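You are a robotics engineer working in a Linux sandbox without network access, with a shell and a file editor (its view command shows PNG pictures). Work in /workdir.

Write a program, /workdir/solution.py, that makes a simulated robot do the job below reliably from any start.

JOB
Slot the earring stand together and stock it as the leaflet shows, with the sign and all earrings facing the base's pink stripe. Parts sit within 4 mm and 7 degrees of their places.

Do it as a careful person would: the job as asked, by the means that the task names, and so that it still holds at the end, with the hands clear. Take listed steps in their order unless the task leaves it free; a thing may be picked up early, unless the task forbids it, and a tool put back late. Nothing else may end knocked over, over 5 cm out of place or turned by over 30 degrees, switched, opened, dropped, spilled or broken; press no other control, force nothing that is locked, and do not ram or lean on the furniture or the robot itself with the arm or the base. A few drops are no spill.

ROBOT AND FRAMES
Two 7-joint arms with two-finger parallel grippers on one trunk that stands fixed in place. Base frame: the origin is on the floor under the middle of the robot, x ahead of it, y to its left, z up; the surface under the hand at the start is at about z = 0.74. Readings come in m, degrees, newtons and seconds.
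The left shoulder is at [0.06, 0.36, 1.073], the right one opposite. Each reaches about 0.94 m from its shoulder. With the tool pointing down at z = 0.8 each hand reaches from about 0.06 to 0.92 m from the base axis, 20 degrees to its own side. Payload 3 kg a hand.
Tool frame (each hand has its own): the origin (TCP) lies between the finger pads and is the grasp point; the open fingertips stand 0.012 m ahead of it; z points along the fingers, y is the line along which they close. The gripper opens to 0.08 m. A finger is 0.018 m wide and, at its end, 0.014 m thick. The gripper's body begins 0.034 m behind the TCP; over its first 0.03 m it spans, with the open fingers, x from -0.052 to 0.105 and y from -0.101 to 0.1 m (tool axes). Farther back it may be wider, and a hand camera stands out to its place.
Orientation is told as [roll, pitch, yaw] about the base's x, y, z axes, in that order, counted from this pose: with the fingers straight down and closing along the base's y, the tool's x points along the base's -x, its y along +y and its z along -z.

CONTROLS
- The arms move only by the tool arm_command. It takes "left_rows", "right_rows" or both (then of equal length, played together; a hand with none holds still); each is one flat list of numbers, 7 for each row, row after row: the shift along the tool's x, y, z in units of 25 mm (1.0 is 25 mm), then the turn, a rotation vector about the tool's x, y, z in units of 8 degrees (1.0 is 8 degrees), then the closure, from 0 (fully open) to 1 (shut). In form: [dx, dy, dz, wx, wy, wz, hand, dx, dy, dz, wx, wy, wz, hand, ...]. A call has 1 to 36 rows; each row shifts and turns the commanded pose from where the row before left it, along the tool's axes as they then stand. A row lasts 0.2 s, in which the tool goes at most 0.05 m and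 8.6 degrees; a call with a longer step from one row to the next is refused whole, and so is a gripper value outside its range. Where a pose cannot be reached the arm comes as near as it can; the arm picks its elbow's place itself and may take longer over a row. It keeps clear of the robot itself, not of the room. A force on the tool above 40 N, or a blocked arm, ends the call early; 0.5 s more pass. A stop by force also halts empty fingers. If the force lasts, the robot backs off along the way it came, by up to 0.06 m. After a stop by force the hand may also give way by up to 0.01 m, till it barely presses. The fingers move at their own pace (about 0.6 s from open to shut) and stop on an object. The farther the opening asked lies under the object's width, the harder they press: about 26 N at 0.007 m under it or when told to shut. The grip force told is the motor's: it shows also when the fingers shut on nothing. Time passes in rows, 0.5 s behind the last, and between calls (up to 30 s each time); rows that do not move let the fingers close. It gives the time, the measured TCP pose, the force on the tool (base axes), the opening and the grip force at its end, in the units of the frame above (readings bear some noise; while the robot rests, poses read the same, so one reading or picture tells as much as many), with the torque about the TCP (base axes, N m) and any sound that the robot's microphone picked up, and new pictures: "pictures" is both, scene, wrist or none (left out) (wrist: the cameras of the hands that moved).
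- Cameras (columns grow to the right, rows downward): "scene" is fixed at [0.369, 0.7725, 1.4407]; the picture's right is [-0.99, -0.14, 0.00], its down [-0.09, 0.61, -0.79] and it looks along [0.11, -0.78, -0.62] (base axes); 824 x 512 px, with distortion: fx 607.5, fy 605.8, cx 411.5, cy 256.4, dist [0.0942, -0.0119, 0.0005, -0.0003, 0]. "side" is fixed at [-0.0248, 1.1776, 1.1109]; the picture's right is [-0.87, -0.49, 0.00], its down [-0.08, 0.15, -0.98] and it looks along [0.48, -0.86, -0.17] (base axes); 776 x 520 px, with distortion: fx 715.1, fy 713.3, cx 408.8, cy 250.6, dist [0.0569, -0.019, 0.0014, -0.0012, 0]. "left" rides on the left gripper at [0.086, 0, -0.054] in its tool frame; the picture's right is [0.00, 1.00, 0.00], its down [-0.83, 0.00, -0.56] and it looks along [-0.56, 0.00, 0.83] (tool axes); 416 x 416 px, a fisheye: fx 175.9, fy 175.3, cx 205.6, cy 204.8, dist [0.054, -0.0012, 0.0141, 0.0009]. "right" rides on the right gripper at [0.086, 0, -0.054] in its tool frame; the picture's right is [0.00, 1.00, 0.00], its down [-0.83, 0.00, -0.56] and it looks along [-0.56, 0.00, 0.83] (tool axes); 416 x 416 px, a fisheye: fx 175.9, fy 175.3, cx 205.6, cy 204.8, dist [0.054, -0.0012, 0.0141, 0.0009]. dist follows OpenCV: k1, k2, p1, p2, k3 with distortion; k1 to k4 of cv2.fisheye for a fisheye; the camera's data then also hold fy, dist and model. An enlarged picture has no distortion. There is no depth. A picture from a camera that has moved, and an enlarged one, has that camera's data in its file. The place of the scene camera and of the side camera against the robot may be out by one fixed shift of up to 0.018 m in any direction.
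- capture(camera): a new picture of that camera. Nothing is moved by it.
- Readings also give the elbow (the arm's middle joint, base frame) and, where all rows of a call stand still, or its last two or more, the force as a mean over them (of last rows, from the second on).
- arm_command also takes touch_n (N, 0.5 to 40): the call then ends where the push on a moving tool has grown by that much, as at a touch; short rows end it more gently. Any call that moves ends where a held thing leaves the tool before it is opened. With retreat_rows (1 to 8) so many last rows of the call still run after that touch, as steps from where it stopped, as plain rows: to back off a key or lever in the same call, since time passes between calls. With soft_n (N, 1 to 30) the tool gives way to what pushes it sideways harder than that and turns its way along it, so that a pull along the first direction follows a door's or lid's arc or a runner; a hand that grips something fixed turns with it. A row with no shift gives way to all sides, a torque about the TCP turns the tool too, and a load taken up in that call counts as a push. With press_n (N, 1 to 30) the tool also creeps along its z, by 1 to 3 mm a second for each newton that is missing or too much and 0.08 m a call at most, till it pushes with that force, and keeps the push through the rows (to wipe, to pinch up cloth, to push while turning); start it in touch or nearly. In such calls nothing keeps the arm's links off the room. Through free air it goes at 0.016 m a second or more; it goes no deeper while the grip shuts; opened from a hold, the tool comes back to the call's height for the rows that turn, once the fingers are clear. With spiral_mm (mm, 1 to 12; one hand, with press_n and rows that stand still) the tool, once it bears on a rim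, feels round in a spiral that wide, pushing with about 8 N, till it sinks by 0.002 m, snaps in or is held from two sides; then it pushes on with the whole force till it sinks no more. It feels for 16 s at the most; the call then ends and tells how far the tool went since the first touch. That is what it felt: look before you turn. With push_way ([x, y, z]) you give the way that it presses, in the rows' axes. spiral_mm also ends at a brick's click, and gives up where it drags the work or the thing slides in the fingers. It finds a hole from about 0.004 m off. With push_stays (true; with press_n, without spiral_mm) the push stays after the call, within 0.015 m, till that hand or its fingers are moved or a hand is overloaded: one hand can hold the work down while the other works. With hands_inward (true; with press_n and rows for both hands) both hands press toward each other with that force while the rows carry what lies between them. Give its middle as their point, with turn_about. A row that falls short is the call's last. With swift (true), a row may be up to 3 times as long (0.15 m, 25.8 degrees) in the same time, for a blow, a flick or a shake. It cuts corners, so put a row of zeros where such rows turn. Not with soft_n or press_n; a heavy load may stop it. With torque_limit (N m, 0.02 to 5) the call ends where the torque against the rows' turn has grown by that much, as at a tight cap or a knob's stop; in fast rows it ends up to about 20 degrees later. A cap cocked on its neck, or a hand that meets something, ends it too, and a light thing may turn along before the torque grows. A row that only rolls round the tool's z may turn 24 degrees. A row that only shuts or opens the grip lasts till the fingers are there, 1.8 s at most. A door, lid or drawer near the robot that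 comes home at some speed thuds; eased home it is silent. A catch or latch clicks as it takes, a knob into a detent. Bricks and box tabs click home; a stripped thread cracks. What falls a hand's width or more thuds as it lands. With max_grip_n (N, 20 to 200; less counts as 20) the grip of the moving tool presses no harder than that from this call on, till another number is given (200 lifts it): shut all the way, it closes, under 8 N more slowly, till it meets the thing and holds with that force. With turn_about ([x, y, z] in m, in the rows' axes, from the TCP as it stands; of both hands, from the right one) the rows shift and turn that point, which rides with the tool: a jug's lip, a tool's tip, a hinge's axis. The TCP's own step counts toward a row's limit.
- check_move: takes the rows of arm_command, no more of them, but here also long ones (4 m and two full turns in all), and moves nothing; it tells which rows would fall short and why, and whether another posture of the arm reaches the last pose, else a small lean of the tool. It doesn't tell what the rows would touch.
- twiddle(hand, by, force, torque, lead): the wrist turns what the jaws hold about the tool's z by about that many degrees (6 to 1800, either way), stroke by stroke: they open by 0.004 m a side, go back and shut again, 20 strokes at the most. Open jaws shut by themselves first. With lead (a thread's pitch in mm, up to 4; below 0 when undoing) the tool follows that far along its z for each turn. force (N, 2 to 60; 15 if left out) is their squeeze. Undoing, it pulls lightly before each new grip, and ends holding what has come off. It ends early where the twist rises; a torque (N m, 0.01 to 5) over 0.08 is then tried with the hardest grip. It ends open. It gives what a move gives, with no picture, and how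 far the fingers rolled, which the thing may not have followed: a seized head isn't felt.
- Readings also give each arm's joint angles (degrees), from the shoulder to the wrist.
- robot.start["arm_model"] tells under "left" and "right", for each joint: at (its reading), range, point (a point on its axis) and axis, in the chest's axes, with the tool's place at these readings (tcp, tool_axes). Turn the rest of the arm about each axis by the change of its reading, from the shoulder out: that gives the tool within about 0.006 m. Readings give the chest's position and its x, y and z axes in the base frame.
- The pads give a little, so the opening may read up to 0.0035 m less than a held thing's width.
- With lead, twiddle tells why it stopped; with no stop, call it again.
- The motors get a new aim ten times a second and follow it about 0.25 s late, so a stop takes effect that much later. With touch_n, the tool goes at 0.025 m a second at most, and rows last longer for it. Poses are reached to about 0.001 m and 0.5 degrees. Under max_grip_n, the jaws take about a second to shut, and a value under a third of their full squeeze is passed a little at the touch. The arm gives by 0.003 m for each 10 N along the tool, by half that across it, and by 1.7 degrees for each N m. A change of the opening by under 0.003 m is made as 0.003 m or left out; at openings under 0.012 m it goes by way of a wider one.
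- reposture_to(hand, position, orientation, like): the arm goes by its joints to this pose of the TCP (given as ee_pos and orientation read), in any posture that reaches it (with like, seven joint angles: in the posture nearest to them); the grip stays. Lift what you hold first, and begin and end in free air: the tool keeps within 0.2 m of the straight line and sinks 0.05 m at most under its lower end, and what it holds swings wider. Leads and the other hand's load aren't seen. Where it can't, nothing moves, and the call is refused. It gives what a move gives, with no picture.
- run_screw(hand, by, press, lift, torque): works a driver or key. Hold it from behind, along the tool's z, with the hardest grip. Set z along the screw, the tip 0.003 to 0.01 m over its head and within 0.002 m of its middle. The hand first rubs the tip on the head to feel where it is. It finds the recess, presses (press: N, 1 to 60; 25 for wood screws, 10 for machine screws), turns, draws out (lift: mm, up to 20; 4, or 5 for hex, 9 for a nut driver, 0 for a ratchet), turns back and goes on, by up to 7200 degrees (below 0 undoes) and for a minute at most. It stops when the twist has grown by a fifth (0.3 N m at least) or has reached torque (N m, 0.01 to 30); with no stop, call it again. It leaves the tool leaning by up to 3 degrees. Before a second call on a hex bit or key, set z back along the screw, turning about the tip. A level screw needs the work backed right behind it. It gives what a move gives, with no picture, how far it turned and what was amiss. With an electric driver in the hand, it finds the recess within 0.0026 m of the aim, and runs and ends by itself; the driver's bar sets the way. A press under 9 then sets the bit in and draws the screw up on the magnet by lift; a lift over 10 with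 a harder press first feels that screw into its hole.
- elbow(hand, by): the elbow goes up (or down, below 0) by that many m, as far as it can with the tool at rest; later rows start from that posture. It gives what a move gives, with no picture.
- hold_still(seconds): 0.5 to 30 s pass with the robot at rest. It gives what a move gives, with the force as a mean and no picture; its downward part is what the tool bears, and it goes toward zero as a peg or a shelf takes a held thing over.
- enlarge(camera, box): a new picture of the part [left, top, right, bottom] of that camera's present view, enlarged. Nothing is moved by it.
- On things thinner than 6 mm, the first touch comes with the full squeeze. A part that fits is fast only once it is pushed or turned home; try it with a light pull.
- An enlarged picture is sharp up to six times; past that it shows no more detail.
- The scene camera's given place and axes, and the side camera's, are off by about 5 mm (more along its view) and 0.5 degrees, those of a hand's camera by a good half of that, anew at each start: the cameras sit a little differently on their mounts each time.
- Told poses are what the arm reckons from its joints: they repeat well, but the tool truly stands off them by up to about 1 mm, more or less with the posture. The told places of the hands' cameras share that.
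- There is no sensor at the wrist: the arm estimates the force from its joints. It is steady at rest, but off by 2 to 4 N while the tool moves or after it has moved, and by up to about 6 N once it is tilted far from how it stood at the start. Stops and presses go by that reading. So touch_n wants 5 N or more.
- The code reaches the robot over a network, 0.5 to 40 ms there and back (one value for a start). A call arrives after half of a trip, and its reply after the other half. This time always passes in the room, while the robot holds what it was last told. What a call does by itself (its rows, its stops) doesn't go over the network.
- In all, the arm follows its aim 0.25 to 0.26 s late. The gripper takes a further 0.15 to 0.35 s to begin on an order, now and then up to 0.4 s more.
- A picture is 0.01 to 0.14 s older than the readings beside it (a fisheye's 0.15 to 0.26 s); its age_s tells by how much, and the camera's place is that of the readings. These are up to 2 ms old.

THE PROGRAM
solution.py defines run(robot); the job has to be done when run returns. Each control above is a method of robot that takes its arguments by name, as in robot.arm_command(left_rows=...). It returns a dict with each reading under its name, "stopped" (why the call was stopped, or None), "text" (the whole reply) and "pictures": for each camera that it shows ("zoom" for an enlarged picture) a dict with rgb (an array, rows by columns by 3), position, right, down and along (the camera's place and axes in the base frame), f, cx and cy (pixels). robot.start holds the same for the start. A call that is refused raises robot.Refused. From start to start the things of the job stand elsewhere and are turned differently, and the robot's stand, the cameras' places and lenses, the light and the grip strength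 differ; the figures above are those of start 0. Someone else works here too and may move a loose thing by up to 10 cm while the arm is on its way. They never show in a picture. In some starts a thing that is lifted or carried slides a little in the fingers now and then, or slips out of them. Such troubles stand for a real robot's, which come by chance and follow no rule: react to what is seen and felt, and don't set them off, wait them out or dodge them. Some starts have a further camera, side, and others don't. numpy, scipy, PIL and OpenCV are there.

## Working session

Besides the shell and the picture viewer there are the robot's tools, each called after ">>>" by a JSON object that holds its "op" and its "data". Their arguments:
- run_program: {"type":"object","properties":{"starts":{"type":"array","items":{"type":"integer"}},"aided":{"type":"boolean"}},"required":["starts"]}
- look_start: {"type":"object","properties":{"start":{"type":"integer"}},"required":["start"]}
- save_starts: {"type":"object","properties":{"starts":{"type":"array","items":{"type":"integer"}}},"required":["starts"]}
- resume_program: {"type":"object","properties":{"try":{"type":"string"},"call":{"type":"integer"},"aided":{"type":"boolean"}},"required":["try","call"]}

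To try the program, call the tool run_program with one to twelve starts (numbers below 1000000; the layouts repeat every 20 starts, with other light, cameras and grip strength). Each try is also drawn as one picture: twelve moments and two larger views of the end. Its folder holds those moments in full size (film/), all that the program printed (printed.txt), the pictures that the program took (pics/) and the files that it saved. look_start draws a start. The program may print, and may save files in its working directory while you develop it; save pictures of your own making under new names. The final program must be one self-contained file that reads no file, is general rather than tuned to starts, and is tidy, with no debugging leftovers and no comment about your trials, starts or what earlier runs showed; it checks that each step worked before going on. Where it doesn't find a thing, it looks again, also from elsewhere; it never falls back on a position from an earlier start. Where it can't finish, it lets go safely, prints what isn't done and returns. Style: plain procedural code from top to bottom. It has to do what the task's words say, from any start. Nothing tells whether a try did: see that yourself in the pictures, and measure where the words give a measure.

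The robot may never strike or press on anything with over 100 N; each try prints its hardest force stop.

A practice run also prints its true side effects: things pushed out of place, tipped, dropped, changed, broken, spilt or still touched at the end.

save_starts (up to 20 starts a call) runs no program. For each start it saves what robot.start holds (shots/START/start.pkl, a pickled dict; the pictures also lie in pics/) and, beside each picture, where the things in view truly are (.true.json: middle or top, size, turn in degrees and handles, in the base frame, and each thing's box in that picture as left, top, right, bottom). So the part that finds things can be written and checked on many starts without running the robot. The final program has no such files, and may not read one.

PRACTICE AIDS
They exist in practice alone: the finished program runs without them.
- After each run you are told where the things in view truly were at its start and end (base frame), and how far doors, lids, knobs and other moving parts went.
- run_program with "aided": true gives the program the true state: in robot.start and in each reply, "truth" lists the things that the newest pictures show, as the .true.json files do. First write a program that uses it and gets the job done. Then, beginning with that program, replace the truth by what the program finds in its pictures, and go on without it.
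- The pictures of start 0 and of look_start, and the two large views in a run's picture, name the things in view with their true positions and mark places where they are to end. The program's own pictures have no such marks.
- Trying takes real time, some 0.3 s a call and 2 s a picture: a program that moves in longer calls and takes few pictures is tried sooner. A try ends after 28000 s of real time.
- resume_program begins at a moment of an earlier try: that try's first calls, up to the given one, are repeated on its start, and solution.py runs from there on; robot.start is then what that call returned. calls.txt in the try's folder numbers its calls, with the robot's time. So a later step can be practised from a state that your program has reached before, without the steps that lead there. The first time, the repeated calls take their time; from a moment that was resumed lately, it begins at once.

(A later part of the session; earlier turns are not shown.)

```bash
cd /workdir; cat src/d_find.py
```

```text
# ---------------------------------------------------------------- finding the things

WORKTOP = (250, 850, -560, 480)
VANTAGES = ({'left': (270, 230), 'right': (280, -290)}, {'left': (330, 320), 'right': (350, -250)},
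            {'left': (240, 170), 'right': (320, -340)})
COLOURS = ('purple', 'teal', 'yellow')
STRIPE = np.array([(x, -78, 0) for x in range(-60, 61, 10)])
RAIL_TOP = np.array([(x, y, 0) for x in range(-75, 76, 15) for y in (-7, 7)])
CARD_FACE = np.array([(x, -0.75, z) for x in (-12, -6, 0, 6, 12) for z in (46, 50)])


def make(kind, model, on=None, place=None):
    """A thing on the table, which may sit at a place on another thing."""
    thing = {'kind': kind, 'shape': model, 'pose': None, 'on': on, 'place': place, 'colour': None}
    if on is not None:
        thing['pose'] = on['pose'] @ place
    return thing


def stand():
    return state['things'][0]


def parts_on(holder):
    return [thing for thing in state['things'] if thing['on'] is holder]


def loose(kind):
    return [thing for thing in state['things'] if thing['kind'] == kind and thing['on'] is not stand() and thing['on'] != 'hand']


def whole(holder):
    """The shape of a thing with all that sits on it."""
    return joined([(np.eye(4), holder['shape'])] + [(part['place'], part['shape']) for part in parts_on(holder)])


def relocate(holder, pose):
    holder['pose'] = pose
    for part in parts_on(holder):
        part['pose'] = pose @ part['place']


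def levelled(pose, height):
    return frame(*pose[:2, 3], height, rz=yaw_of(pose))


def corners(area, height):
    return np.array([(x, y, height) for x in area[:2] for y in area[2:]], float)


def overlook(vantage, pitch=0):
    """Takes both hands high over the table's near edge. With a pitch, the left camera looks farther ahead."""
    for hand in sorted(OTHER, key=lambda hand: tool(hand)[1, 3] * OUTWARD[hand]):
        height = 450 if state['held'][hand] else 375
        go(hand, watching((*vantage[hand], TABLE), 0, height, 0, pitch * (hand == 'left')))


def wide_views():
    return [look(hand, corners((300, 800, y * OUTWARD[hand] - 150, y * OUTWARD[hand] + 150), TABLE), margin=0)
            for hand in OTHER for y in (60, 380)]


def recognise(views, model, height, area, yaws=(-180, 180)):
    """Where the views show the model standing at this height."""
    fits = [fit(views, model, pose, (6, 4, 2, 0.3, 0.3, 2)) for pose in search(views, model, height, area, yaws, 3)]
    best = max(fits, key=lambda found: found['support'] - 0.05 * [f is found for f in fits].index(True))
    note('recognise', views, model, best)
    if best['support'] < 0.3:
        raise Trouble('a thing was not found')
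    return levelled(best['pose'], height)


def find_leaflet(vantage):
    """The leaflet is the sheet, leaning back from the robot, that is whiter than all around it."""
    def rim(inset):
        x, low, high = 210 - inset, 4 + inset, 306 - inset
        edges = ring([(-x, 0, low), (x, 0, low), (x, 0, high), (-x, 0, high)])
        return apply(frame(rx=-30), [np.linspace(a, b, 8, endpoint=False) for a, b in edges]).reshape(-1, 3)

    overlook(vantage, pitch=30)
    views = [look('left', np.r_[corners((550, 850, -100, 520), TABLE), [(900, 200, 1020)]], margin=0)]
    spots = np.stack(np.meshgrid(np.arange(450, 1000, 8), np.arange(-150, 500, 12), [TABLE]), -1).reshape(-1, 1, 3)
    peaks = []
    for yaw in np.arange(-135, -45, 3):
        inner, outer = (colours_at(views, spots + apply(frame(rz=yaw), rim(inset))).min(-1) for inset in (10, -14))
        contrast = np.clip(inner - outer, -20, 30).mean(1)
        peaks.append((contrast.max(), yaw, contrast.argmax()))
    _, yaw, index = max(peaks)
    found = fit(views, LEAFLET, frame(*spots[index, 0], rz=yaw), (10, 8, 1, 0.1, 0.1, 2.5))
    note('leaflet', views, LEAFLET, found)
    if found['support'] < 0.4:
        raise Trouble('the leaflet was not found')
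    return {**make('leaflet', LEAFLET), 'pose': levelled(found['pose'], TABLE)}


def find_fixtures(vantage):
    """Finds the leaflet, the base, and the two trays with the parts that stand in them."""
    leaflet, base = find_leaflet(vantage), make('base', BASE)
    card_tray, sign_tray = make('card tray', CARD_TRAY), make('sign tray', SIGN_TRAY)
    overlook(vantage)
    views = wide_views()
    pose = recognise(views, BASE, TABLE + 20, WORKTOP)
    base['pose'] = max((pose, pose @ frame(rz=180)), key=lambda pose: pinkness(views, apply(pose, STRIPE)))
    card_tray['pose'] = recognise(views, KIT, TABLE + 18, WORKTOP)
    sign_tray['pose'] = recognise(views, SIGN_KIT, TABLE + 4, WORKTOP)
    state['things'] = [base, card_tray, sign_tray, leaflet, make('sign', SIGN, sign_tray, np.eye(4))]
    state['things'] += [make('side', SIDE, card_tray, nest) for nest in SIDE_NESTS]
    state['things'] += [make('card', CARD, card_tray, nest) for nest in CARD_NESTS]


def calibrate(hand):
    """Finds how the hand's camera sits on its mount from four views of the base."""
    base, marks = stand(), []
    park(OTHER[hand])
    x, y, _ = base['pose'][:3, 3] - shoulder(hand)
    middle = np.degrees(np.arctan2(y, x)) - 25 * OUTWARD[hand]
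    for turn, height, back, aside in ((0, 240, 140, 80), (0, 240, 140, -80), (70, 190, 80, 0), (-70, 190, 80, 0)):
        pose = watching(base['pose'][:3, 3], middle + turn * OUTWARD[hand], height, back) @ frame(y=aside)
        while clearance(pose, hand_blocks(80), obstacles()) < 25:
            pose = raised(pose, 15)
        go(hand, pose)
        view = look(hand, outline(base))
        found = fit_widely([view], BASE, base['pose'], (4, 4, 2.5, 0.4, 0.4, 1.2), solids_around([base]))
        note('cal', [view], BASE, found, base['pose'])
        if found['support'] < 0.5:
            raise Trouble('the base is not where it was')
        base['pose'] = levelled(found['pose'], TABLE + 20)
        marks += found['marks']

    def misses(values):
        pose = base['pose'] @ frame(*values[6:9], rz=values[9])
        return np.concatenate([((pixels(view['picture'], apply(inv(view['place'] @ frame(*values[:6])) @ pose, points))
                                 - spots) * normals).sum(1) for view, points, spots, normals in marks] + [values[8:9] * 3])

    result = least_squares(misses, np.zeros(10), loss='soft_l1', f_scale=0.4)
    values = result.x
    print('K', hand, values, np.median(abs(result.fun)), np.percentile(abs(result.fun), 90))
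    state['lens error'][hand] = state['lens error'][hand] @ frame(*values[:6])
    base['pose'] = base['pose'] @ frame(*values[6:8], rz=values[9])


def refine(holder, hands=('left', 'right')):
    """Corrects the pose of a thing that stands on the table from enlarged views, and returns these."""
    model = whole(holder)
    views = [look(hand, apply(holder['pose'], model['points']), 10) for hand in hands]
    found = fit_widely(views, model, holder['pose'], (4, 4, 1, 0.1, 0.1, 1.5), solids_around([holder] + parts_on(holder)))
    note('refine', views, model, found, holder['pose'])
    if found['support'] < 0.33:
        raise Trouble('the %s was not found' % holder['kind'])
    relocate(holder, levelled(found['pose'], holder['pose'][2, 3]))
    return views


def read_colours(views):
    """Sorts the cards into three of each colour."""
    cards = loose('card')
    red, green, blue = np.log([np.median(colours_at(views, apply(card['pose'], CARD_FACE)), axis=0) + 5 for card in cards]).T
    marks = np.array([blue - green, green - red, (red + green) / 2 - blue])
    print(np.sort(marks)[:, 5:7].ravel())
    for colour, mark in zip(COLOURS, marks):
        for index in np.argsort(mark)[-3:]:
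            cards[index]['colour'] = colour
    if any(card['colour'] is None for card in cards):
        raise Trouble('the colours of the cards are not clear')


def fit_rail(views, pose, spread, solids):
    """Fits a rail, as lying flat on its tray or on the table unless the views clearly show it otherwise."""
    free = fit(views, RAIL, pose, spread, solids)
    flats = [fit(views, RAIL, levelled(pose, TABLE + height), np.multiply(spread, (1, 1, 0.1, 0.02, 0.02, 1)), solids)
             for height in (29, 15) if abs(free['pose'][2, 3] - TABLE - height) < 12]
    flat = max(flats, key=lambda found: found['support'], default=None)
    return flat if flat and flat['support'] > free['support'] - 0.03 else free


def find_rails():
    """Finds the rails that are not on the stand yet, on their tray or around it."""
    state['things'] = [thing for thing in state['things'] if thing['kind'] != 'rail' or thing['on'] is not None]
    missing = 3 - sum(thing['kind'] == 'rail' for thing in state['things'])
    x, y, _ = apply(state['things'][2]['pose'], (0, -110, 0))
    area = (x - 180, x + 130, y - 160, y + 160)
    views = [look(hand, corners(np.add(area, (-20, 20, -50, 50)), TABLE + 25), margin=0) for hand in OTHER]
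    fits = [fit_rail(views, pose, (7, 4, 4, 3, 2.5, 2), solids_around([]))
            for pose in search(views, RAIL, TABLE + 25, area, (-180, 0), 10)]
    white = [np.percentile(colours_at(views, apply(found['pose'], RAIL_TOP)).min(1), 20) for found in fits]
    for found, shade in sorted(zip(fits, white), key=lambda pair: -pair[0]['support'] * pair[1]):
        note('rail? %.2f' % (shade / max(white)), views, RAIL, found)
        rails = loose('rail')
        if len(rails) < missing and found['support'] > 0.5 and shade > 0.55 * max(white) and all(
                clearance(found['pose'], [(-100, 100, -9, 9, -12, 5)], outline(rail)) > 0 for rail in rails):
            state['things'].append({**make('rail', RAIL), 'pose': found['pose']})
    if len(loose('rail')) < missing:
        raise Trouble('a rail was not found')


def from_any_vantage(step):
    """Tries a step of looking from one vantage point after another."""
    for vantage in VANTAGES[:-1]:
        try:
            return step(vantage)
        except Trouble as trouble:
            print('again:', trouble)
            continue
    return step(VANTAGES[-1])


def survey(vantage):
    find_fixtures(vantage)
    for hand in OTHER:
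        calibrate(hand)
    _, card_tray, sign_tray, leaflet = state['things'][:4]
    overlook(vantage)
    read_colours(refine(card_tray))
    refine(sign_tray)
    find_rails()
    overlook(vantage, pitch=30)
    refine(leaflet, ['left'])


def survey_again(vantage):
    """Finds the stand and the loose rails anew, for when they may have been moved."""
    overlook(vantage)
    x, y, _ = stand()['pose'][:3, 3]
    area, yaw = (x - 130, x + 130, y - 130, y + 130), yaw_of(stand()['pose'])
    views = [look(hand, corners(np.add(area, (-100, 100, -100, 100)), TABLE), margin=0) for hand in OTHER]
    relocate(stand(), recognise(views, whole(stand()), TABLE + 20, area, (yaw - 60, yaw + 60)))
    refine(stand())
    if sum(part['kind'] == 'rail' for part in parts_on(stand())) < 3:
        find_rails()


def begin(robot):
    start = robot.start
    state.update({'robot': robot, 'readings': dict(start), 'things': [], 'rested': None})
    state['reading error'] = {hand: np.zeros(3) for hand in OTHER}
    state['aim'] = {hand: tool(hand) for hand in OTHER}
    state['opening'] = {hand: 80 for hand in OTHER}
    state['held'] = {hand: None for hand in OTHER}
    state['lens'] = {hand: start['pictures'][hand] for hand in OTHER}
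    state['lens error'] = {hand: np.eye(4) for hand in OTHER}
    state['mount'] = {hand: inv(tool(hand)) @ told_place(state['lens'][hand]) for hand in OTHER}
    for hand in OTHER:
        state['mount'][hand][:3, 3] = 86, 0, -54
        drive(hand, [raised(tool(hand), max(1060 - tool(hand)[2, 3], 0))])
```

```bash
cd /workdir; cat src/e_work.py; cat my/dev.py
```

```text
# ---------------------------------------------------------------- choosing and taking a part

KINDS = {
    'side': {'thick': 6, 'opening': 24, 'travel': 12, 'hover': 60, 'spread': (2, 2, 0.7, 0.2, 0.5, 1.5),
             'grips': [frame(0, 72, 152, rz=90)]},
    'rail': {'thick': 26, 'opening': 35, 'travel': 12, 'hover': 55, 'spread': (4, 2, 1, 1, 1, 1.5),
             'grips': [frame(x, 0, z) for z in (0.5, 3, 5) for x in (0, -25, 25, -48, 48, -72, 72, -95, 95)]},
    'sign': {'thick': 4, 'opening': 22, 'travel': 30, 'hover': 45, 'spread': (2, 2, 0.7, 1, 0.1, 1.5),
             'grips': [frame(x, 0, z) for z in (44, 50, 55) for x in (0, -25, 25, -50, 50, -75, 75)]},
    'card': {'thick': 1.5, 'opening': 16, 'travel': 10, 'hover': 44, 'spread': (2, 2, 0.5, 2, 0.2, 1.5),
             'grips': [frame(0, 0, 55)]},
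}


def grasps(thing):
    """The tool poses at which a part can be taken, in its own axes, each with a price."""
    grips = KINDS[thing['kind']]['grips']
    for spot in grips:
        x, _, z = spot[:3, 3] - grips[0][:3, 3]
        for tilt in (0, -12, 12, -24, 24):
            for flip in (0, 180):
                price = (x / 50) ** 2 + z / 6 + (tilt / 20) ** 2 + (flip / 180 if thing['kind'] == 'side' else 0)
                sink = 12 * (1 - np.cos(np.radians(tilt))) - 9 * np.sin(np.radians(abs(tilt))) * (thing['kind'] == 'rail')
                yield spot @ frame(z=-sink, rz=flip) @ DOWN @ frame(ry=tilt), price


def plan(things, holder, places):
    """The easiest way to bring one of the things to one of the places on the holder: hand, thing, grasp and place."""
    options = []
    for thing in things:
        for grasp, price in grasps(thing):
            for hand in OTHER:
                for place in places:
                    poses = thing['pose'] @ grasp, holder['pose'] @ place @ grasp
                    cost = price + 4 * sum(max(strain(hand, pose), strain(hand, raised(pose, 50))) for pose in poses)
                    cost += sum(norm(pose[:2, 3] - shoulder(hand)[:2]) for pose in poses) / 2000
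                    cost += max(-poses[0][1, 3] * OUTWARD[hand] - 100, 0) / 20
                    options.append((cost, hand, thing, grasp, place, poses))
    best, least = None, 20
    for cost, hand, thing, grasp, place, poses in sorted(options, key=lambda option: option[0]):
        if cost >= least:
            break
        points, blocks = obstacles(but=thing), hand_blocks(KINDS[thing['kind']]['opening'])
        room = min(clearance(pose, blocks, points) for pose in poses[:1 if thing['kind'] == 'card' else 2])
        room = min(room, clearance(poses[0], HAND_BODY + HAND_CAMERA, outline(thing)))
        cost += 10 * max(1 - room / 6, 0) ** 2
        if room > 1 and cost < least:
            best, least = (hand, thing, grasp, place), cost
    if best:
        print('PLAN', best[0], best[1]['kind'], round(least, 2), six(best[2] @ DOWN), state['readings']['time'])
    return best


def take(hand, thing, grasp):
    """Looks at the part from close by, grips it and lifts it out of its place."""
    kind = KINDS[thing['kind']]
    park(OTHER[hand])
    state['opening'][hand] = kind['opening']
    goal = thing['pose'] @ grasp
    go(hand, min((raised(goal, kind['hover']) @ frame(y=aside) for aside in (-40, 40)),
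                 key=lambda pose: 100 * strain(hand, pose) + norm(pose[:2, 3]) / 10))
    view = look(hand, outline(thing), margin=15)
    if thing['kind'] == 'rail':
        found = fit_rail([view], thing['pose'], kind['spread'], solids_around([thing]))
    else:
        found = fit_widely([view], thing['shape'], thing['pose'], kind['spread'], solids_around([thing]))
    note('take', [view], thing['shape'], found, thing['pose'])
    if found['support'] < 0.45:
        raise Trouble('the %s is not where it was' % thing['kind'])
    thing['pose'] = found['pose']
    if thing['kind'] != 'rail':
        foot = apply(thing['pose'], (0, 0, 5))
        thing['pose'] = frame(*foot, rz=yaw_of(thing['pose'])) @ frame(z=-5)
    goal = thing['pose'] @ grasp
    drive(hand, [goal @ frame(z=10 - kind['hover'])] * 2)
    if drive(hand, [goal], step=5, feel=True):
        raise Trouble('the fingers met something')
    settle_on(hand, goal, 0.5)
    grip(hand, 0)
    print('gap', gap_of(hand), six(inv(goal) @ tool(hand)), state['readings'][hand + '_contact_force'])
    if abs(gap_of(hand) - kind['thick'] + 0.4) > 0.8 + kind['thick'] / 15:
        grip(hand, kind['opening'])
        raise Trouble('the %s was missed' % thing['kind'])
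    x, _, z, _, tilt, _ = six(inv(tool(hand)) @ thing['pose'] @ grasp)
    thing.update({'hold': frame(x, 0, z, ry=tilt) @ inv(grasp), 'home': thing['pose'], 'on': 'hand'})
    state['held'][hand] = thing
    drive(hand, [raised(state['aim'][hand], 18)], step=6)


def release(hand, holder, place, opening):
    """Opens the fingers, and takes note that the part now sits at this place on the holder."""
    state['held'][hand].update({'on': holder, 'place': place, 'pose': holder['pose'] @ place})
    state['held'][hand] = None
    grip(hand, opening)


def set_down(hand, pose):
    """Lowers the held part to a pose on its tray, and lets go of it there."""
    thing = state['held'][hand]
    goal = pose @ inv(thing['hold'])
    go(hand, raised(goal, 25))
    settle_on(hand, raised(goal, 16), 0.4)
    drive(hand, [raised(state['aim'][hand], -17)], step=2.5, feel=True)
    grip(hand, KINDS[thing['kind']]['opening'])
    thing.update({'on': None, 'pose': pose})
    state['held'][hand] = None
    drive(hand, [raised(state['aim'][hand], 45)], step=15)


def free_a_rail():
    """Moves a rail that can only be gripped near its end to a clear spot of its tray."""
    tray = state['things'][2]
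    spots = [frame(0, y, 25, rz=turn) for y in (-55, -80, -110, -140, -170) for turn in (0, 180)]
    for rail in loose('rail'):
        clear = [spot for spot in spots if clearance(tray['pose'] @ spot, [(-105, 105, -40, 40, -12, 30)], obstacles(but=rail)) > 0]
        choice = plan([rail], tray, clear)
        if choice:
            hand, _, grasp, spot = choice
            take(hand, rail, grasp)
            set_down(hand, tray['pose'] @ spot)
            return
    raise Trouble('no rail can be gripped')


# ---------------------------------------------------------------- putting parts into the stand

SLOT_DEPTH = 10
LOOSE = 6
NUDGES = ((0, 0), (0, 0), (0, 0.6), (0, -0.6), (-0.9, 0), (0.9, 0))


def check_hold(hand):
    """Sees with the hand's own camera how the part sits in the fingers, where it may have slid.

    That camera sees a plate edge on: its long edges tell where it is across, its corners where it is along.
    """
    thing = state['held'][hand]
    model, hold = thing['shape'], thing['hold']
    points = outline(thing, hold)
    view = look(hand, apply(tool(hand), points[points[:, 0] > -25]), margin=14)
    pose, spread = view['tool'] @ hold, (0.7, 0.4, 2, 0.1, 0.8, 0.1)
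    pivot = view['tool'] @ frame(ry=np.degrees(np.arctan2(-hold[0, 2], -hold[2, 2])))
    across = {'support': 1}
    if thing['kind'] != 'rail':
        across = fit([view], model, pose, (0, 0.4, 0, 0.1, 0, 0.1), pivot=pivot)
        pose, spread = across['pose'], (0.3, 0, 2, 0, 0.2, 0)
        ends = abs(model['ways'] @ hold[1, :3]) > 0.9
        model = {**model, 'points': model['points'][ends].repeat(3, 0), 'ways': model['ways'][ends].repeat(3, 0)}
    found = fit_widely([view], model, pose, spread, pivot=pivot, factors=(1, 2.5, 6))
    note('own %.2f' % across['support'], [view], model, found, view['tool'] @ hold, pivot)
    thing['pose'] = found['pose'] if found['support'] > 0.45 else pose
    thing['hold'] = inv(view['tool']) @ thing['pose']


def locate_stand(view, but=None):
    """Corrects the stand's pose from a view of it."""
    parts = [part for part in parts_on(stand()) if part['kind'] in ('side', 'rail') and part is not but]
    model = joined([(np.eye(4), BASE)] + [(part['place'], part['shape']) for part in parts])
    found = fit([view], model, stand()['pose'], (2, 2, 0.7, 0.05, 0.05, 0.7), solids_around(parts + [stand()]))
    note('stand', [view], model, found, stand()['pose'])
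    if found['support'] < 0.4:
        raise Trouble('the stand is not where it was')
    relocate(stand(), found['pose'])


def hover(hand, pose, points):
    """Takes the held part to a pose above its place, checks how it is held, and looks at these points of the stand."""
    go(hand, pose @ inv(state['held'][hand]['hold']))
    check_hold(hand)
    view = look(hand, points, margin=20)
    locate_stand(view)
    return view


def put(hand, place):
    """Lowers a side, a rail or the sign into its place and lets go of it."""
    thing = state['held'][hand]
    kind = KINDS[thing['kind']]
    for nudge in NUDGES:
        hover(hand, raised(stand()['pose'] @ place, kind['travel'] + 20), outline(thing, stand()['pose'] @ place))
        goal = stand()['pose'] @ place @ inv(thing['hold']) @ frame(*nudge)
        settle_on(hand, raised(goal, kind['travel'] + 2.5), 0.3, thing['hold'][:3, 3])
        print('settled', six(inv(stand()['pose'] @ place) @ tool(hand) @ thing['hold']))
        through = drive(hand, [raised(state['aim'][hand], -kind['travel'] - 2.5)], step=2.5, feel=True)
        off = six(inv(stand()['pose'] @ place) @ tool(hand) @ thing['hold'])
        print('down', through, off, state['readings'][hand + '_contact_force'], state['readings']['time'])
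        if off[2] < kind['travel'] / 3:
            release(hand, stand(), place, kind['thick'] + 9)
            drive(hand, [raised(state['aim'][hand], 45)], step=15)
            return
        print('MISS')
    raise Trouble('the %s does not go in' % thing['kind'])


def card_entry(slot, lean):
    """The pose of a card that leans forward by so much, with its lower edge as deep in the slot as it will go."""
    depth = min(1.2 + 0.45 / np.tan(np.radians(lean)), 5)
    return slot @ frame(z=-1, rx=lean) @ frame(z=1 - depth)


def card_finish(slot, hold, lean):
    """The tool pose at which the tip of the opened front finger has pushed a card upright in its slot."""
    tip = apply(inv(hold), (0, 0, 12))[2]
    return slot @ frame(0, -0.7, 58 - SLOT_DEPTH - 3.5, rx=lean) @ frame(0, LOOSE / 2, -tip) @ inv(hold)


def least_lean(pose_at, points):
    for lean in np.arange(3, 35.0):
        if all(clearance(raised(pose_at(lean), up), hand_blocks(LOOSE), points) > 2.5 for up in (0, 5, 10, 15, 25)):
            return lean
    raise Trouble('there is no room for the hand')


def put_card(hand, place):
    """Sets a card into its slot leaning forward, so that the hand clears the sign, and pushes it upright till it drops."""
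    card = state['held'][hand]
    points = np.concatenate([outline(thing) for thing in state['things'] if thing['kind'] != 'side' and thing is not card])
    rail = min((part for part in parts_on(stand()) if part['kind'] == 'rail'), key=lambda part: abs(part['place'][1, 3] - place[1, 3]))

    def slot():
        return rail['pose'] @ inv(rail['place']) @ place @ frame(z=SLOT_DEPTH)

    def lean():
        return least_lean(lambda angle: card_entry(slot(), angle) @ inv(card['hold']), points)

    for nudge in NUDGES:
        view = hover(hand, raised(card_entry(slot(), lean()), 16), outline(rail))
        found = fit([view], RAIL, rail['pose'], (0.25, 0.25, 0.1, 0.05, 0.02, 0.1), solids_around([rail]))
        note('rail', [view], RAIL, found, rail['pose'])
        rail['pose'] = found['pose']
        angle = lean()
        entry = card_entry(slot() @ frame(*nudge), angle)
        depth = slot()[2, 3] - entry[2, 3]
        settle_on(hand, raised(entry, depth + 2.5) @ inv(card['hold']), 0.3, card['hold'][:3, 3])
        above = (tool(hand) @ card['hold'] - entry)[2, 3]
        print('lean', angle, 'settled', six(inv(entry) @ raised(tool(hand), -above) @ card['hold']), state['readings'][hand + '_contact_force'])
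        through = drive(hand, [raised(state['aim'][hand], -above - 0.3)], step=1.5, feel=True)
        off = six(inv(entry) @ tool(hand) @ card['hold'])
        print('down', through, round(depth, 1), off, state['readings'][hand + '_contact_force'], state['readings']['time'])
        if off[2] < depth - 1.2:
            break
        print('MISS')
    else:
        raise Trouble('the card does not go in')
    release(hand, stand(), place, LOOSE)
    bias = inv(tool(hand)) @ state['aim'][hand]
    if angle > 4:
        last = least_lean(lambda angle: card_finish(slot(), card['hold'], angle), points)
        drive(hand, [card_finish(slot(), card['hold'], max(last, angle)) @ bias], step=2.5)
    drive(hand, [state['aim'][hand] @ frame(z=-25)], step=8)
    drive(hand, [frame(*slot()[:3, 1] * -45) @ state['aim'][hand] @ frame(z=-10)])


def seated(hand, thing):
    """Whether the hand's camera shows the part all the way down in its place."""
    view = look(hand, outline(thing), margin=20)
    locate_stand(view, thing)
    spread = (1.5, 0.5, 3, 2, 4, 0.5) if thing['kind'] == 'card' else (1, 1, 2, 1, 1, 1)
    found = fit([view], thing['shape'], thing['pose'], spread, solids_around([thing]))
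    note('after', [view], thing['shape'], found, thing['pose'])
    off = six(inv(thing['pose']) @ found['pose'])
    return found['support'] > 0.4 and norm(off[:3]) < 3 and norm(off[3:]) < 6


# ---------------------------------------------------------------- the job

def leaflet_steps():
    """The parts in the order of the leaflet: name, kind, colour, and the poses on the stand that will do."""
    steps = [('a side', 'side', None, [frame(x)]) for x in (-SIDE_X, SIDE_X)]
    steps += [('a rail', 'rail', None, [frame(0, y, z + 15, rz=turn) for turn in (0, 180)]) for y, z in TIERS]
    steps += [('the sign', 'sign', None, [frame(0, POST_Y, POST_TOP - 30)])]
    return steps + [('a %s card' % colour, 'card', colour, [frame(x, y, z + 15 - SLOT_DEPTH)])
                    for colour, (y, z) in zip(COLOURS, TIERS[::-1]) for x in COLUMNS]


def fit_part(kind, colour, places):
    """Brings one part to its place, and tries again where something goes amiss."""
    choice = None
    for attempt in range(4):
        try:
            if attempt:
                for hand in OTHER:
                    if tool(hand)[2, 3] < TABLE + 230:
                        drive(hand, [state['aim'][hand] @ frame(z=-40)], step=15)
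                from_any_vantage(survey_again)
            if not any(state['held'].values()):
                parts = [part for part in loose(kind) if part['colour'] == colour]
                choice = plan(parts, stand(), places)
                if not choice and kind == 'rail':
                    free_a_rail()
                    choice = plan(parts, stand(), places)
                if not choice:
                    raise Trouble('the %s cannot be reached' % kind)
                take(*choice[:3])
            hand, thing, _, place = choice
            (put_card if kind == 'card' else put)(hand, place)
            if not seated(hand, thing):
                print('NOT SEATED')
            return
        except Trouble as trouble:
            print('TROUBLE', trouble)
            save('trouble%d' % len(LOG))
            if attempt == 3:
                raise


def run(robot):
    begin(robot)
    steps = leaflet_steps()
    try:
        from_any_vantage(survey)
        while steps:
            fit_part(*steps[0][1:])
            steps.pop(0)
            save('state%d' % len(steps), False)
    except (Trouble, robot.Refused) as trouble:
        print('Stopped, because %s. Not done: %s.' % (trouble, ', '.join(step[0] for step in steps)))
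    finally:
        save()
    overlook(VANTAGES[0])


import pickle
np.set_printoptions(precision=2, suppress=True, linewidth=170)
LOG = []
say = print


def print(*a):
    with open('debug.txt', 'a') as f:
        say(*a, file=f)
    if str(a[0]).startswith(('TROUBLE', 'Stopped', 'NOT', 'again')):
        say(*a)


def track(hand):
    e = state['readings'][hand + '_elbow']
    if abs(e[1]) > 0.42:
        print('WIDE', hand, e, six(tool(hand) @ DOWN))



def note(tag, views, model, found, prior=None, pivot=None):
    pivot = prior if pivot is None else pivot
    change = np.r_[found['pose'][:3, 3], yaw_of(found['pose'])] if prior is None else six(inv(pivot) @ found['pose'] @ inv(prior) @ pivot)
    print(' ', len(LOG), tag, round(found['support'], 2), change)
    LOG.append({'tag': tag, 'views': views, 'model': model, 'pose': found['pose'], 'prior': prior, 'pivot': pivot,
                'support': found['support'], 'truth': state['readings'].get('truth'), 'time': state['readings']['time']})


def save(name='state', log=True):
    if log:
        pickle.dump(LOG, open('log.pkl', 'wb'))
    print('SAVE', name, state['readings']['time'])
    pickle.dump({k: v for k, v in state.items() if k != 'robot'}, open(name + '.pkl', 'wb'))


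def from_truth(truth):
    things = []
    for t in truth:
        pose = frame(*np.array(t['centre']) * 1000, rz=t['yaw'])
        n = t['name']
        for name, kind, model, off in (('stand base', 'base', BASE, frame(z=10)), ('stepped side', 'side', SIDE, frame(0, -9, -81.5)),
                                       ('card rail', 'rail', RAIL, frame(z=7.5)), ('header sign', 'sign', SIGN, frame(z=-26)),
                                       ('display card', 'card', CARD, frame(z=-29))):
            if name in n:
                things.append({**make(kind, model), 'pose': pose @ off, 'colour': n.split()[0] if kind == 'card' else None, 'tilt': t['tilt']})
    return things


def compare(truth):
    for t in from_truth(truth):
        m = min([x for x in state['things'] if x['kind'] == t['kind']], key=lambda x: norm(x['pose'][:3, 3] - t['pose'][:3, 3]))
        d = np.r_[apply(inv(t['pose']), m['pose'][:3, 3]), wrap(yaw_of(m['pose']) - yaw_of(t['pose'])), lean_of(m['pose']), t['tilt']]
        if t['kind'] == 'rail':
            d[3] = (d[3] + 90) % 180 - 90
        print('CMP', t['kind'], d, 'BADCOLOUR' if m['colour'] != t['colour'] else '')


def restore(robot, path):
    state.update(pickle.load(open(path, 'rb')))
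    state['robot'] = robot
    state['readings'].update(robot.start)
```

```bash
cd /workdir; cat my/st.py my/show.py my/sub.py my/p1.py my/build.sh; ls runs; ls runs/$(ls runs | tail -1)
```

```text
import sys,re,glob
for d in sorted(glob.glob('/workdir/runs/%s_*'%sys.argv[1])):
    k='';out=[];n=0;miss=0;wide=0
    for l in open(d+'/debug.txt'):
        if l.startswith('PLAN'): k=l.split()[2]; n+=1
        m=re.match(r'\s+(\d+) own (\S+) (\S+) \[(.*)\]',l)
        if m:
            v=[float(x) for x in m.group(4).split()]
            if abs(v[2])>1.6 or abs(v[0])>1.2 or abs(v[4])>1.2 or float(m.group(3))<0.45 or float(m.group(2))<0.45: out.append('%s#%s %s/%s x%.1f z%.1f t%.1f'%(k,m.group(1),m.group(2),m.group(3),v[0],v[2],v[4]))
        if l.startswith('MISS'): out.append('MISS '+k)
        if l.startswith('SHORT'): out.append(l.strip()[:200])
        if l.startswith('   settle 7'): out.append('UNSETTLED')
        if 'slipped' in l and l.startswith('TROUBLE'): out.append('DROP %s lift %d'%(k,n))
        if l.startswith('WIDE right'): wide=min(wide,float(l.split(',')[1]))
    print(d[-8:],wide,' | '.join(out))
exec(open('/workdir/my/dv.py').read())
run=glob.glob('/workdir/runs/'+sys.argv[1].replace(':','_start').zfill(3)+('' if ':' in sys.argv[1] else '_*'))[0]
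L=pickle.load(open(run+'/log.pkl','rb'))
n=int(sys.argv[2]); sc=float(sys.argv[3]); ims=[]
for a in sys.argv[4:]:
    l=L[int(a.rstrip('r'))]
    for v in l['views']:
        if a.endswith('r') or l.get('model') is None: im=cv2.resize(v['picture']['rgb'][...,::-1].copy(),None,fx=sc,fy=sc,interpolation=cv2.INTER_CUBIC)
        else: im=draw(v,l['model'],l['pose'],sc=sc)
        cv2.putText(im,a+' '+l['tag']+' %.2f'%l.get('support',0),(4,14),0,0.5,(0,255,255),1); ims.append(im)
tile(ims,n)
def sub(path, *pairs):
    s=open(path).read()
    for a,b in zip(pairs[::2],pairs[1::2]):
        assert a in s, (path,a)
        s=s.replace(a,b)
    open(path,'w').write(s)
def between(path, a, b, new):
    s=open(path).read()
    i=s.index(a); j=s.index(b,i) if b else len(s)
    open(path,'w').write(s[:i]+new+s[j:])
exec(open('my/dv.py').read()); exec(open('my/dev.py').read()); print=say
import json
class R: pass
for s in map(int,sys.argv[1:]):
    st=pickle.load(open(f'shots/{s}/start.pkl','rb'))
    truth={}
    for f in glob.glob(f'shots/{s}/pics/*.true.json'):
        for t in json.load(open(f))['things']: truth[(t['name'],tuple(t['centre']))]=t
    th=from_truth(list(truth.values()))
    state.update({'readings':dict(st),'held':{'left':None,'right':None}})
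    base=[t for t in th if t['kind']=='base'][0]; sign=[t for t in th if t['kind']=='sign'][0]
    cards=[t for t in th if t['kind']=='card']; c=np.mean([t['pose'][:3,3] for t in cards],0)
    state['things']=[base,{**make('card tray',CARD_TRAY),'pose':frame(c[0],c[1],758,rz=yaw_of(cards[0]['pose']))},{**make('sign tray',SIGN_TRAY),'pose':sign['pose']}]+[t for t in th if t is not base]
    print('---',s,[t['tilt'] for t in th if t['kind']=='rail'])
    for name,kind,colour,places in leaflet_steps()[:6]:
        t0=time.time()
        ch=plan([p for p in loose(kind) if p['colour']==colour],base,places)
        if not ch: print('NONE',kind); ch=(0,loose(kind)[0],0,places[0])
        ch[1].update({'on':base,'place':ch[3],'pose':base['pose']@ch[3]})
        if time.time()-t0>3: print('   slow',time.time()-t0)
#!/bin/bash
# my/build.sh [dev files...]
cd /workdir
python3 - "$@" <<'P'
import sys,glob
parts=[open(f).read().strip('\n') for f in sorted(glob.glob('src/*.py'))+sys.argv[1:]]
open('solution.py','w').write('\n\n\n'.join(parts)+'\n')
P
python3 -c "import ast;ast.parse(open('/workdir/solution.py').read())" && wc -l solution.py
002_start6
003_start0
004_start0
005_start0
006_start0
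007_start0
008_start0
009_start0
010_start0
011_start11
011_start5
012_start20
012_start22
012_start24
012_start25
012_start27
012_start31
012_start33
012_start35
012_start36
012_start39
013_start22
013_start33
014_start22
014_start25
014_start33
014_start39
015_start22
015_start24
015_start27
015_start31
015_start33
015_start39
016_start43
016_start44
016_start47
016_start51
016_start54
016_start55
016_start56
016_start58
017_start61
017_start63
017_start66
017_start68
017_start69
017_start70
017_start72
017_start77
calls.txt
debug.txt
film
film.png
log.pkl
pics
printed.txt
solution.py
state.pkl
state0.pkl
state1.pkl
state10.pkl
state11.pkl
state12.pkl
state13.pkl
state14.pkl
state2.pkl
state3.pkl
state4.pkl
state5.pkl
state6.pkl
state7.pkl
state8.pkl
state9.pkl
trouble36.pkl
```

View /workdir/start0/pics/000_scene.png

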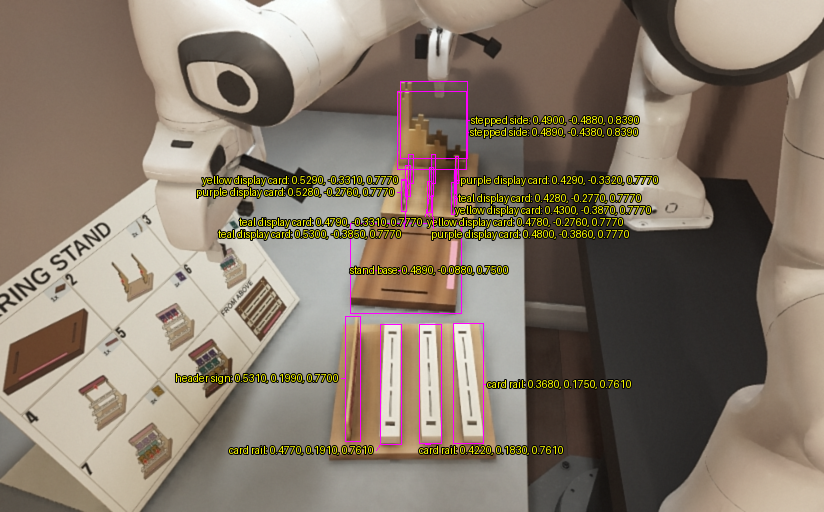

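```bash
cd /workdir; python3 -c "
import pickle,pprint,numpy as np
st=pickle.load(open('shots/0/start.pkl','rb'))
pprint.pprint(st['arm_model'],width=200,compact=True)
"; cat my/dv.py; python3 my/st.py 017; python3 my/st.py 016
```

```text
{'left': {'at': [9.09, 14.52, 5.38, 105.91, -1.58, 59.65, 15.13],
          'axis': [[0.0, 0.0, -1.0], [0.1579, 0.9874, 0.0], [-0.2476, 0.0396, -0.968], [0.2469, 0.9688, -0.0235], [-0.8331, 0.2246, 0.5055], [0.2604, 0.9655, 0.0002], [0.0001, -0.0002, 1.0]],
          'point': [[0.06, 0.36, 0.0], [0.06, 0.36, 0.0], [0.1383, 0.3475, 0.3059], [0.2155, 0.3273, 0.2853], [0.5763, 0.2324, 0.1623], [0.5763, 0.2324, 0.1623], [0.6612, 0.2095, 0.0553]],
          'range': [[-164.0, 164.0], [-99.0, 99.0], [-164.0, 164.0], [6.0, 174.0], [-164.0, 164.0], [-33.0, 179.0], [-209.0, 119.0]],
          'slides': [False, False, False, False, False, False, False],
          'tcp': [0.6612, 0.2095, -0.0447],
          'tool_axes': [[-1.0, -0.0006, 0.0001], [-0.0006, 1.0, 0.0002], [-0.0001, 0.0002, -1.0]]},
 'right': {'at': [-3.95, -17.51, 1.22, 151.3, 0.51, 46.21, -3.12],
           'axis': [[0.0, 0.0, 1.0], [0.0689, 0.9976, 0.0], [-0.3002, 0.0207, 0.9537], [0.0487, 0.9988, -0.0064], [0.7208, -0.0396, -0.6921], [0.0549, 0.9985, 0.0001], [0.0, 0.0001, -1.0]],
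           'point': [[0.06, -0.36, 0.0], [0.06, -0.36, 0.0], [-0.0349, -0.3534, 0.3014], [0.0437, -0.3571, 0.3262], [0.3776, -0.3747, 0.12], [0.3776, -0.3747, 0.12], [0.4654, -0.3796, 0.013]],
           'range': [[-164.0, 164.0], [-99.0, 99.0], [-164.0, 164.0], [6.0, 174.0], [-164.0, 164.0], [-33.0, 179.0], [-209.0, 119.0]],
           'slides': [False, False, False, False, False, False, False],
           'tcp': [0.4654, -0.3795, -0.087],
           'tool_axes': [[-1.0, 0.0005, 0.0], [0.0005, 1.0, 0.0001], [0.0, 0.0001, -1.0]]}}
import sys,pickle,time,glob,os
src=''.join(open(f).read() for f in sorted(glob.glob('/workdir/src/*.py')))
exec(compile(src,'sol','exec'))
np.set_printoptions(precision=2,suppress=True,linewidth=180)
def told(p):
    T=np.eye(4); T[:3,:3]=Rotation.from_matrix(np.c_[p['right'],p['down'],p['along']]).as_matrix(); T[:3,3]=np.array(p['position'])*1000; return T
def draw(view,model,pose,solids=(),marks=None,sc=2):
    im=cv2.resize(view['picture']['rgb'][...,::-1].copy(),None,fx=sc,fy=sc,interpolation=cv2.INTER_CUBIC)
    e=edge_evidence(view,model,pose,pose,np.ones(6)*0.01,list(solids))
    if e is not None:
        _,w=matches(e,np.zeros((1,6)),1.5)
        for s,k in zip(e['spots'],w[0]):
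            cv2.circle(im,tuple(np.round(((s+0.5)*sc-0.5)*16).astype(int).tolist()),20,(0,255,0) if k>0.3 else (255,0,255),-1,cv2.LINE_AA,4)
    return im
def tile(ims,n,path='/workdir/my/a.png'):
    H=max(i.shape[0] for i in ims); W=max(i.shape[1] for i in ims); rows=(len(ims)+n-1)//n
    m=np.zeros((H*rows,W*n,3),np.uint8)
    for k,i in enumerate(ims): m[k//n*H:k//n*H+i.shape[0],k%n*W:k%n*W+i.shape[1]]=i
    cv2.imwrite(path,m)
_start61 -0.463 UNSETTLED | card#82 0.49/0.84 x0.1 z6.3 t-0.5 | card#106 0.61/0.91 x0.6 z4.8 t0.4 | card#112 0.57/0.95 x-0.1 z3.1 t-0.0
_start63 -0.4699 
_start66 -0.4259 UNSETTLED
_start68 -0.5421 MISS side | rail#85 1.00/0.82 x0.2 z-1.8 t-1.5 | MISS card | MISS card | MISS card | MISS card | MISS card | MISS card | SHORT right [ 347.14 -210.73  967.17   -3.34  -14.58   44.07] [ 366. -290. 1061.    0.   -0.    0.] [48.7, -10.0, -12.9, 144.8, 163.8, -32.8, -175.8]
_start69 -0.4799 rail#36 1.00/0.89 x-0.1 z2.4 t-0.2 | card#74 0.75/0.86 x0.2 z3.7 t-0.1
_start70 0 side#26 0.82/0.68 x1.4 z-1.5 t-0.8 | UNSETTLED | UNSETTLED | MISS card
_start72 0 DROP sign lift 7 | MISS sign | card#116 0.73/0.93 x-0.9 z6.0 t-1.0 | card#122 0.72/0.88 x0.7 z4.9 t0.5
_start77 0 DROP rail lift 3 | sign#64 0.75/0.9 x-0.2 z-7.4 t0.1 | UNSETTLED | card#117 0.83/0.88 x-0.0 z2.7 t-0.1
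_start43 -0.505 rail#48 0.68/0.52 x-0.1 z-1.6 t0.0 | rail#49 0.68/0.17 x0.0 z0.2 t-0.0 | rail#52 0.67/0.38 x0.0 z0.2 t-0.0 | MISS rail | rail#54 0.70/0.27 x-0.0 z0.3 t-0.0 | card#110 0.58/0.74 x1.4 z0.3 t0.0 | card#140 0.67/0.39 x0.7 z0.5 t0.0
_start44 -0.468 card#70 0.46/0.42 x-0.0 z0.2 t-0.0 | MISS card | card#123 0.44/0.93 x0.6 z0.5 t-0.0 | MISS card | card#126 0.49/0.81 x1.4 z-0.1 t-0.0 | MISS card | MISS card | card#135 0.41/0.78 x0.8 z0.3 t-0.0 | MISS card | MISS card | card#163 0.70/0.93 x-1.4 z-0.1 t0.1
_start47 -0.464 rail#41 0.84/0.79 x2.2 z-0.9 t0.1 | rail#48 0.83/0.82 x1.8 z-0.8 t0.2 | rail#55 0.83/0.79 x1.9 z1.9 t-0.0 | sign#62 0.82/0.16 x0.9 z-0.3 t0.0 | sign#63 0.83/0.27 x-0.3 z0.1 t-0.0 | card#69 0.73/0.93 x-1.3 z0.4 t0.1 | card#72 0.74/0.91 x-1.4 z0.4 t0.1 | MISS card | card#83 0.74/0.96 x-1.4 z0.2 t-0.1 | card#91 0.73/0.94 x-1.3 z0.6 t0.1 | card#102 0.74/0.9 x-1.4 z0.6 t0.1 | card#126 0.75/0.98 x-1.2 z0.6 t-0.1 | card#134 0.72/0.97 x-1.2 z0.4 t0.1 | card#142 0.73/0.97 x-1.5 z0.2 t0.1
_start51 -0.4719 DROP rail lift 6
_start54 -0.482 
_start55 -0.4659 
_start56 -0.4621 sign#68 0.66/0.13 x0.1 z0.1 t-0.0 | sign#69 0.67/0.12 x0.3 z0.2 t-0.0 | MISS card | card#79 0.57/0.42 x0.0 z0.2 t0.0 | MISS card | card#82 0.58/0.42 x0.1 z0.2 t0.0 | card#147 0.44/0.7 x0.0 z1.2 t-0.1 | MISS card
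_start58 -0.4579 MISS side | side#40 0.60/0.16 x-0.4 z0.6 t-0.1 | DROP side lift 2
```

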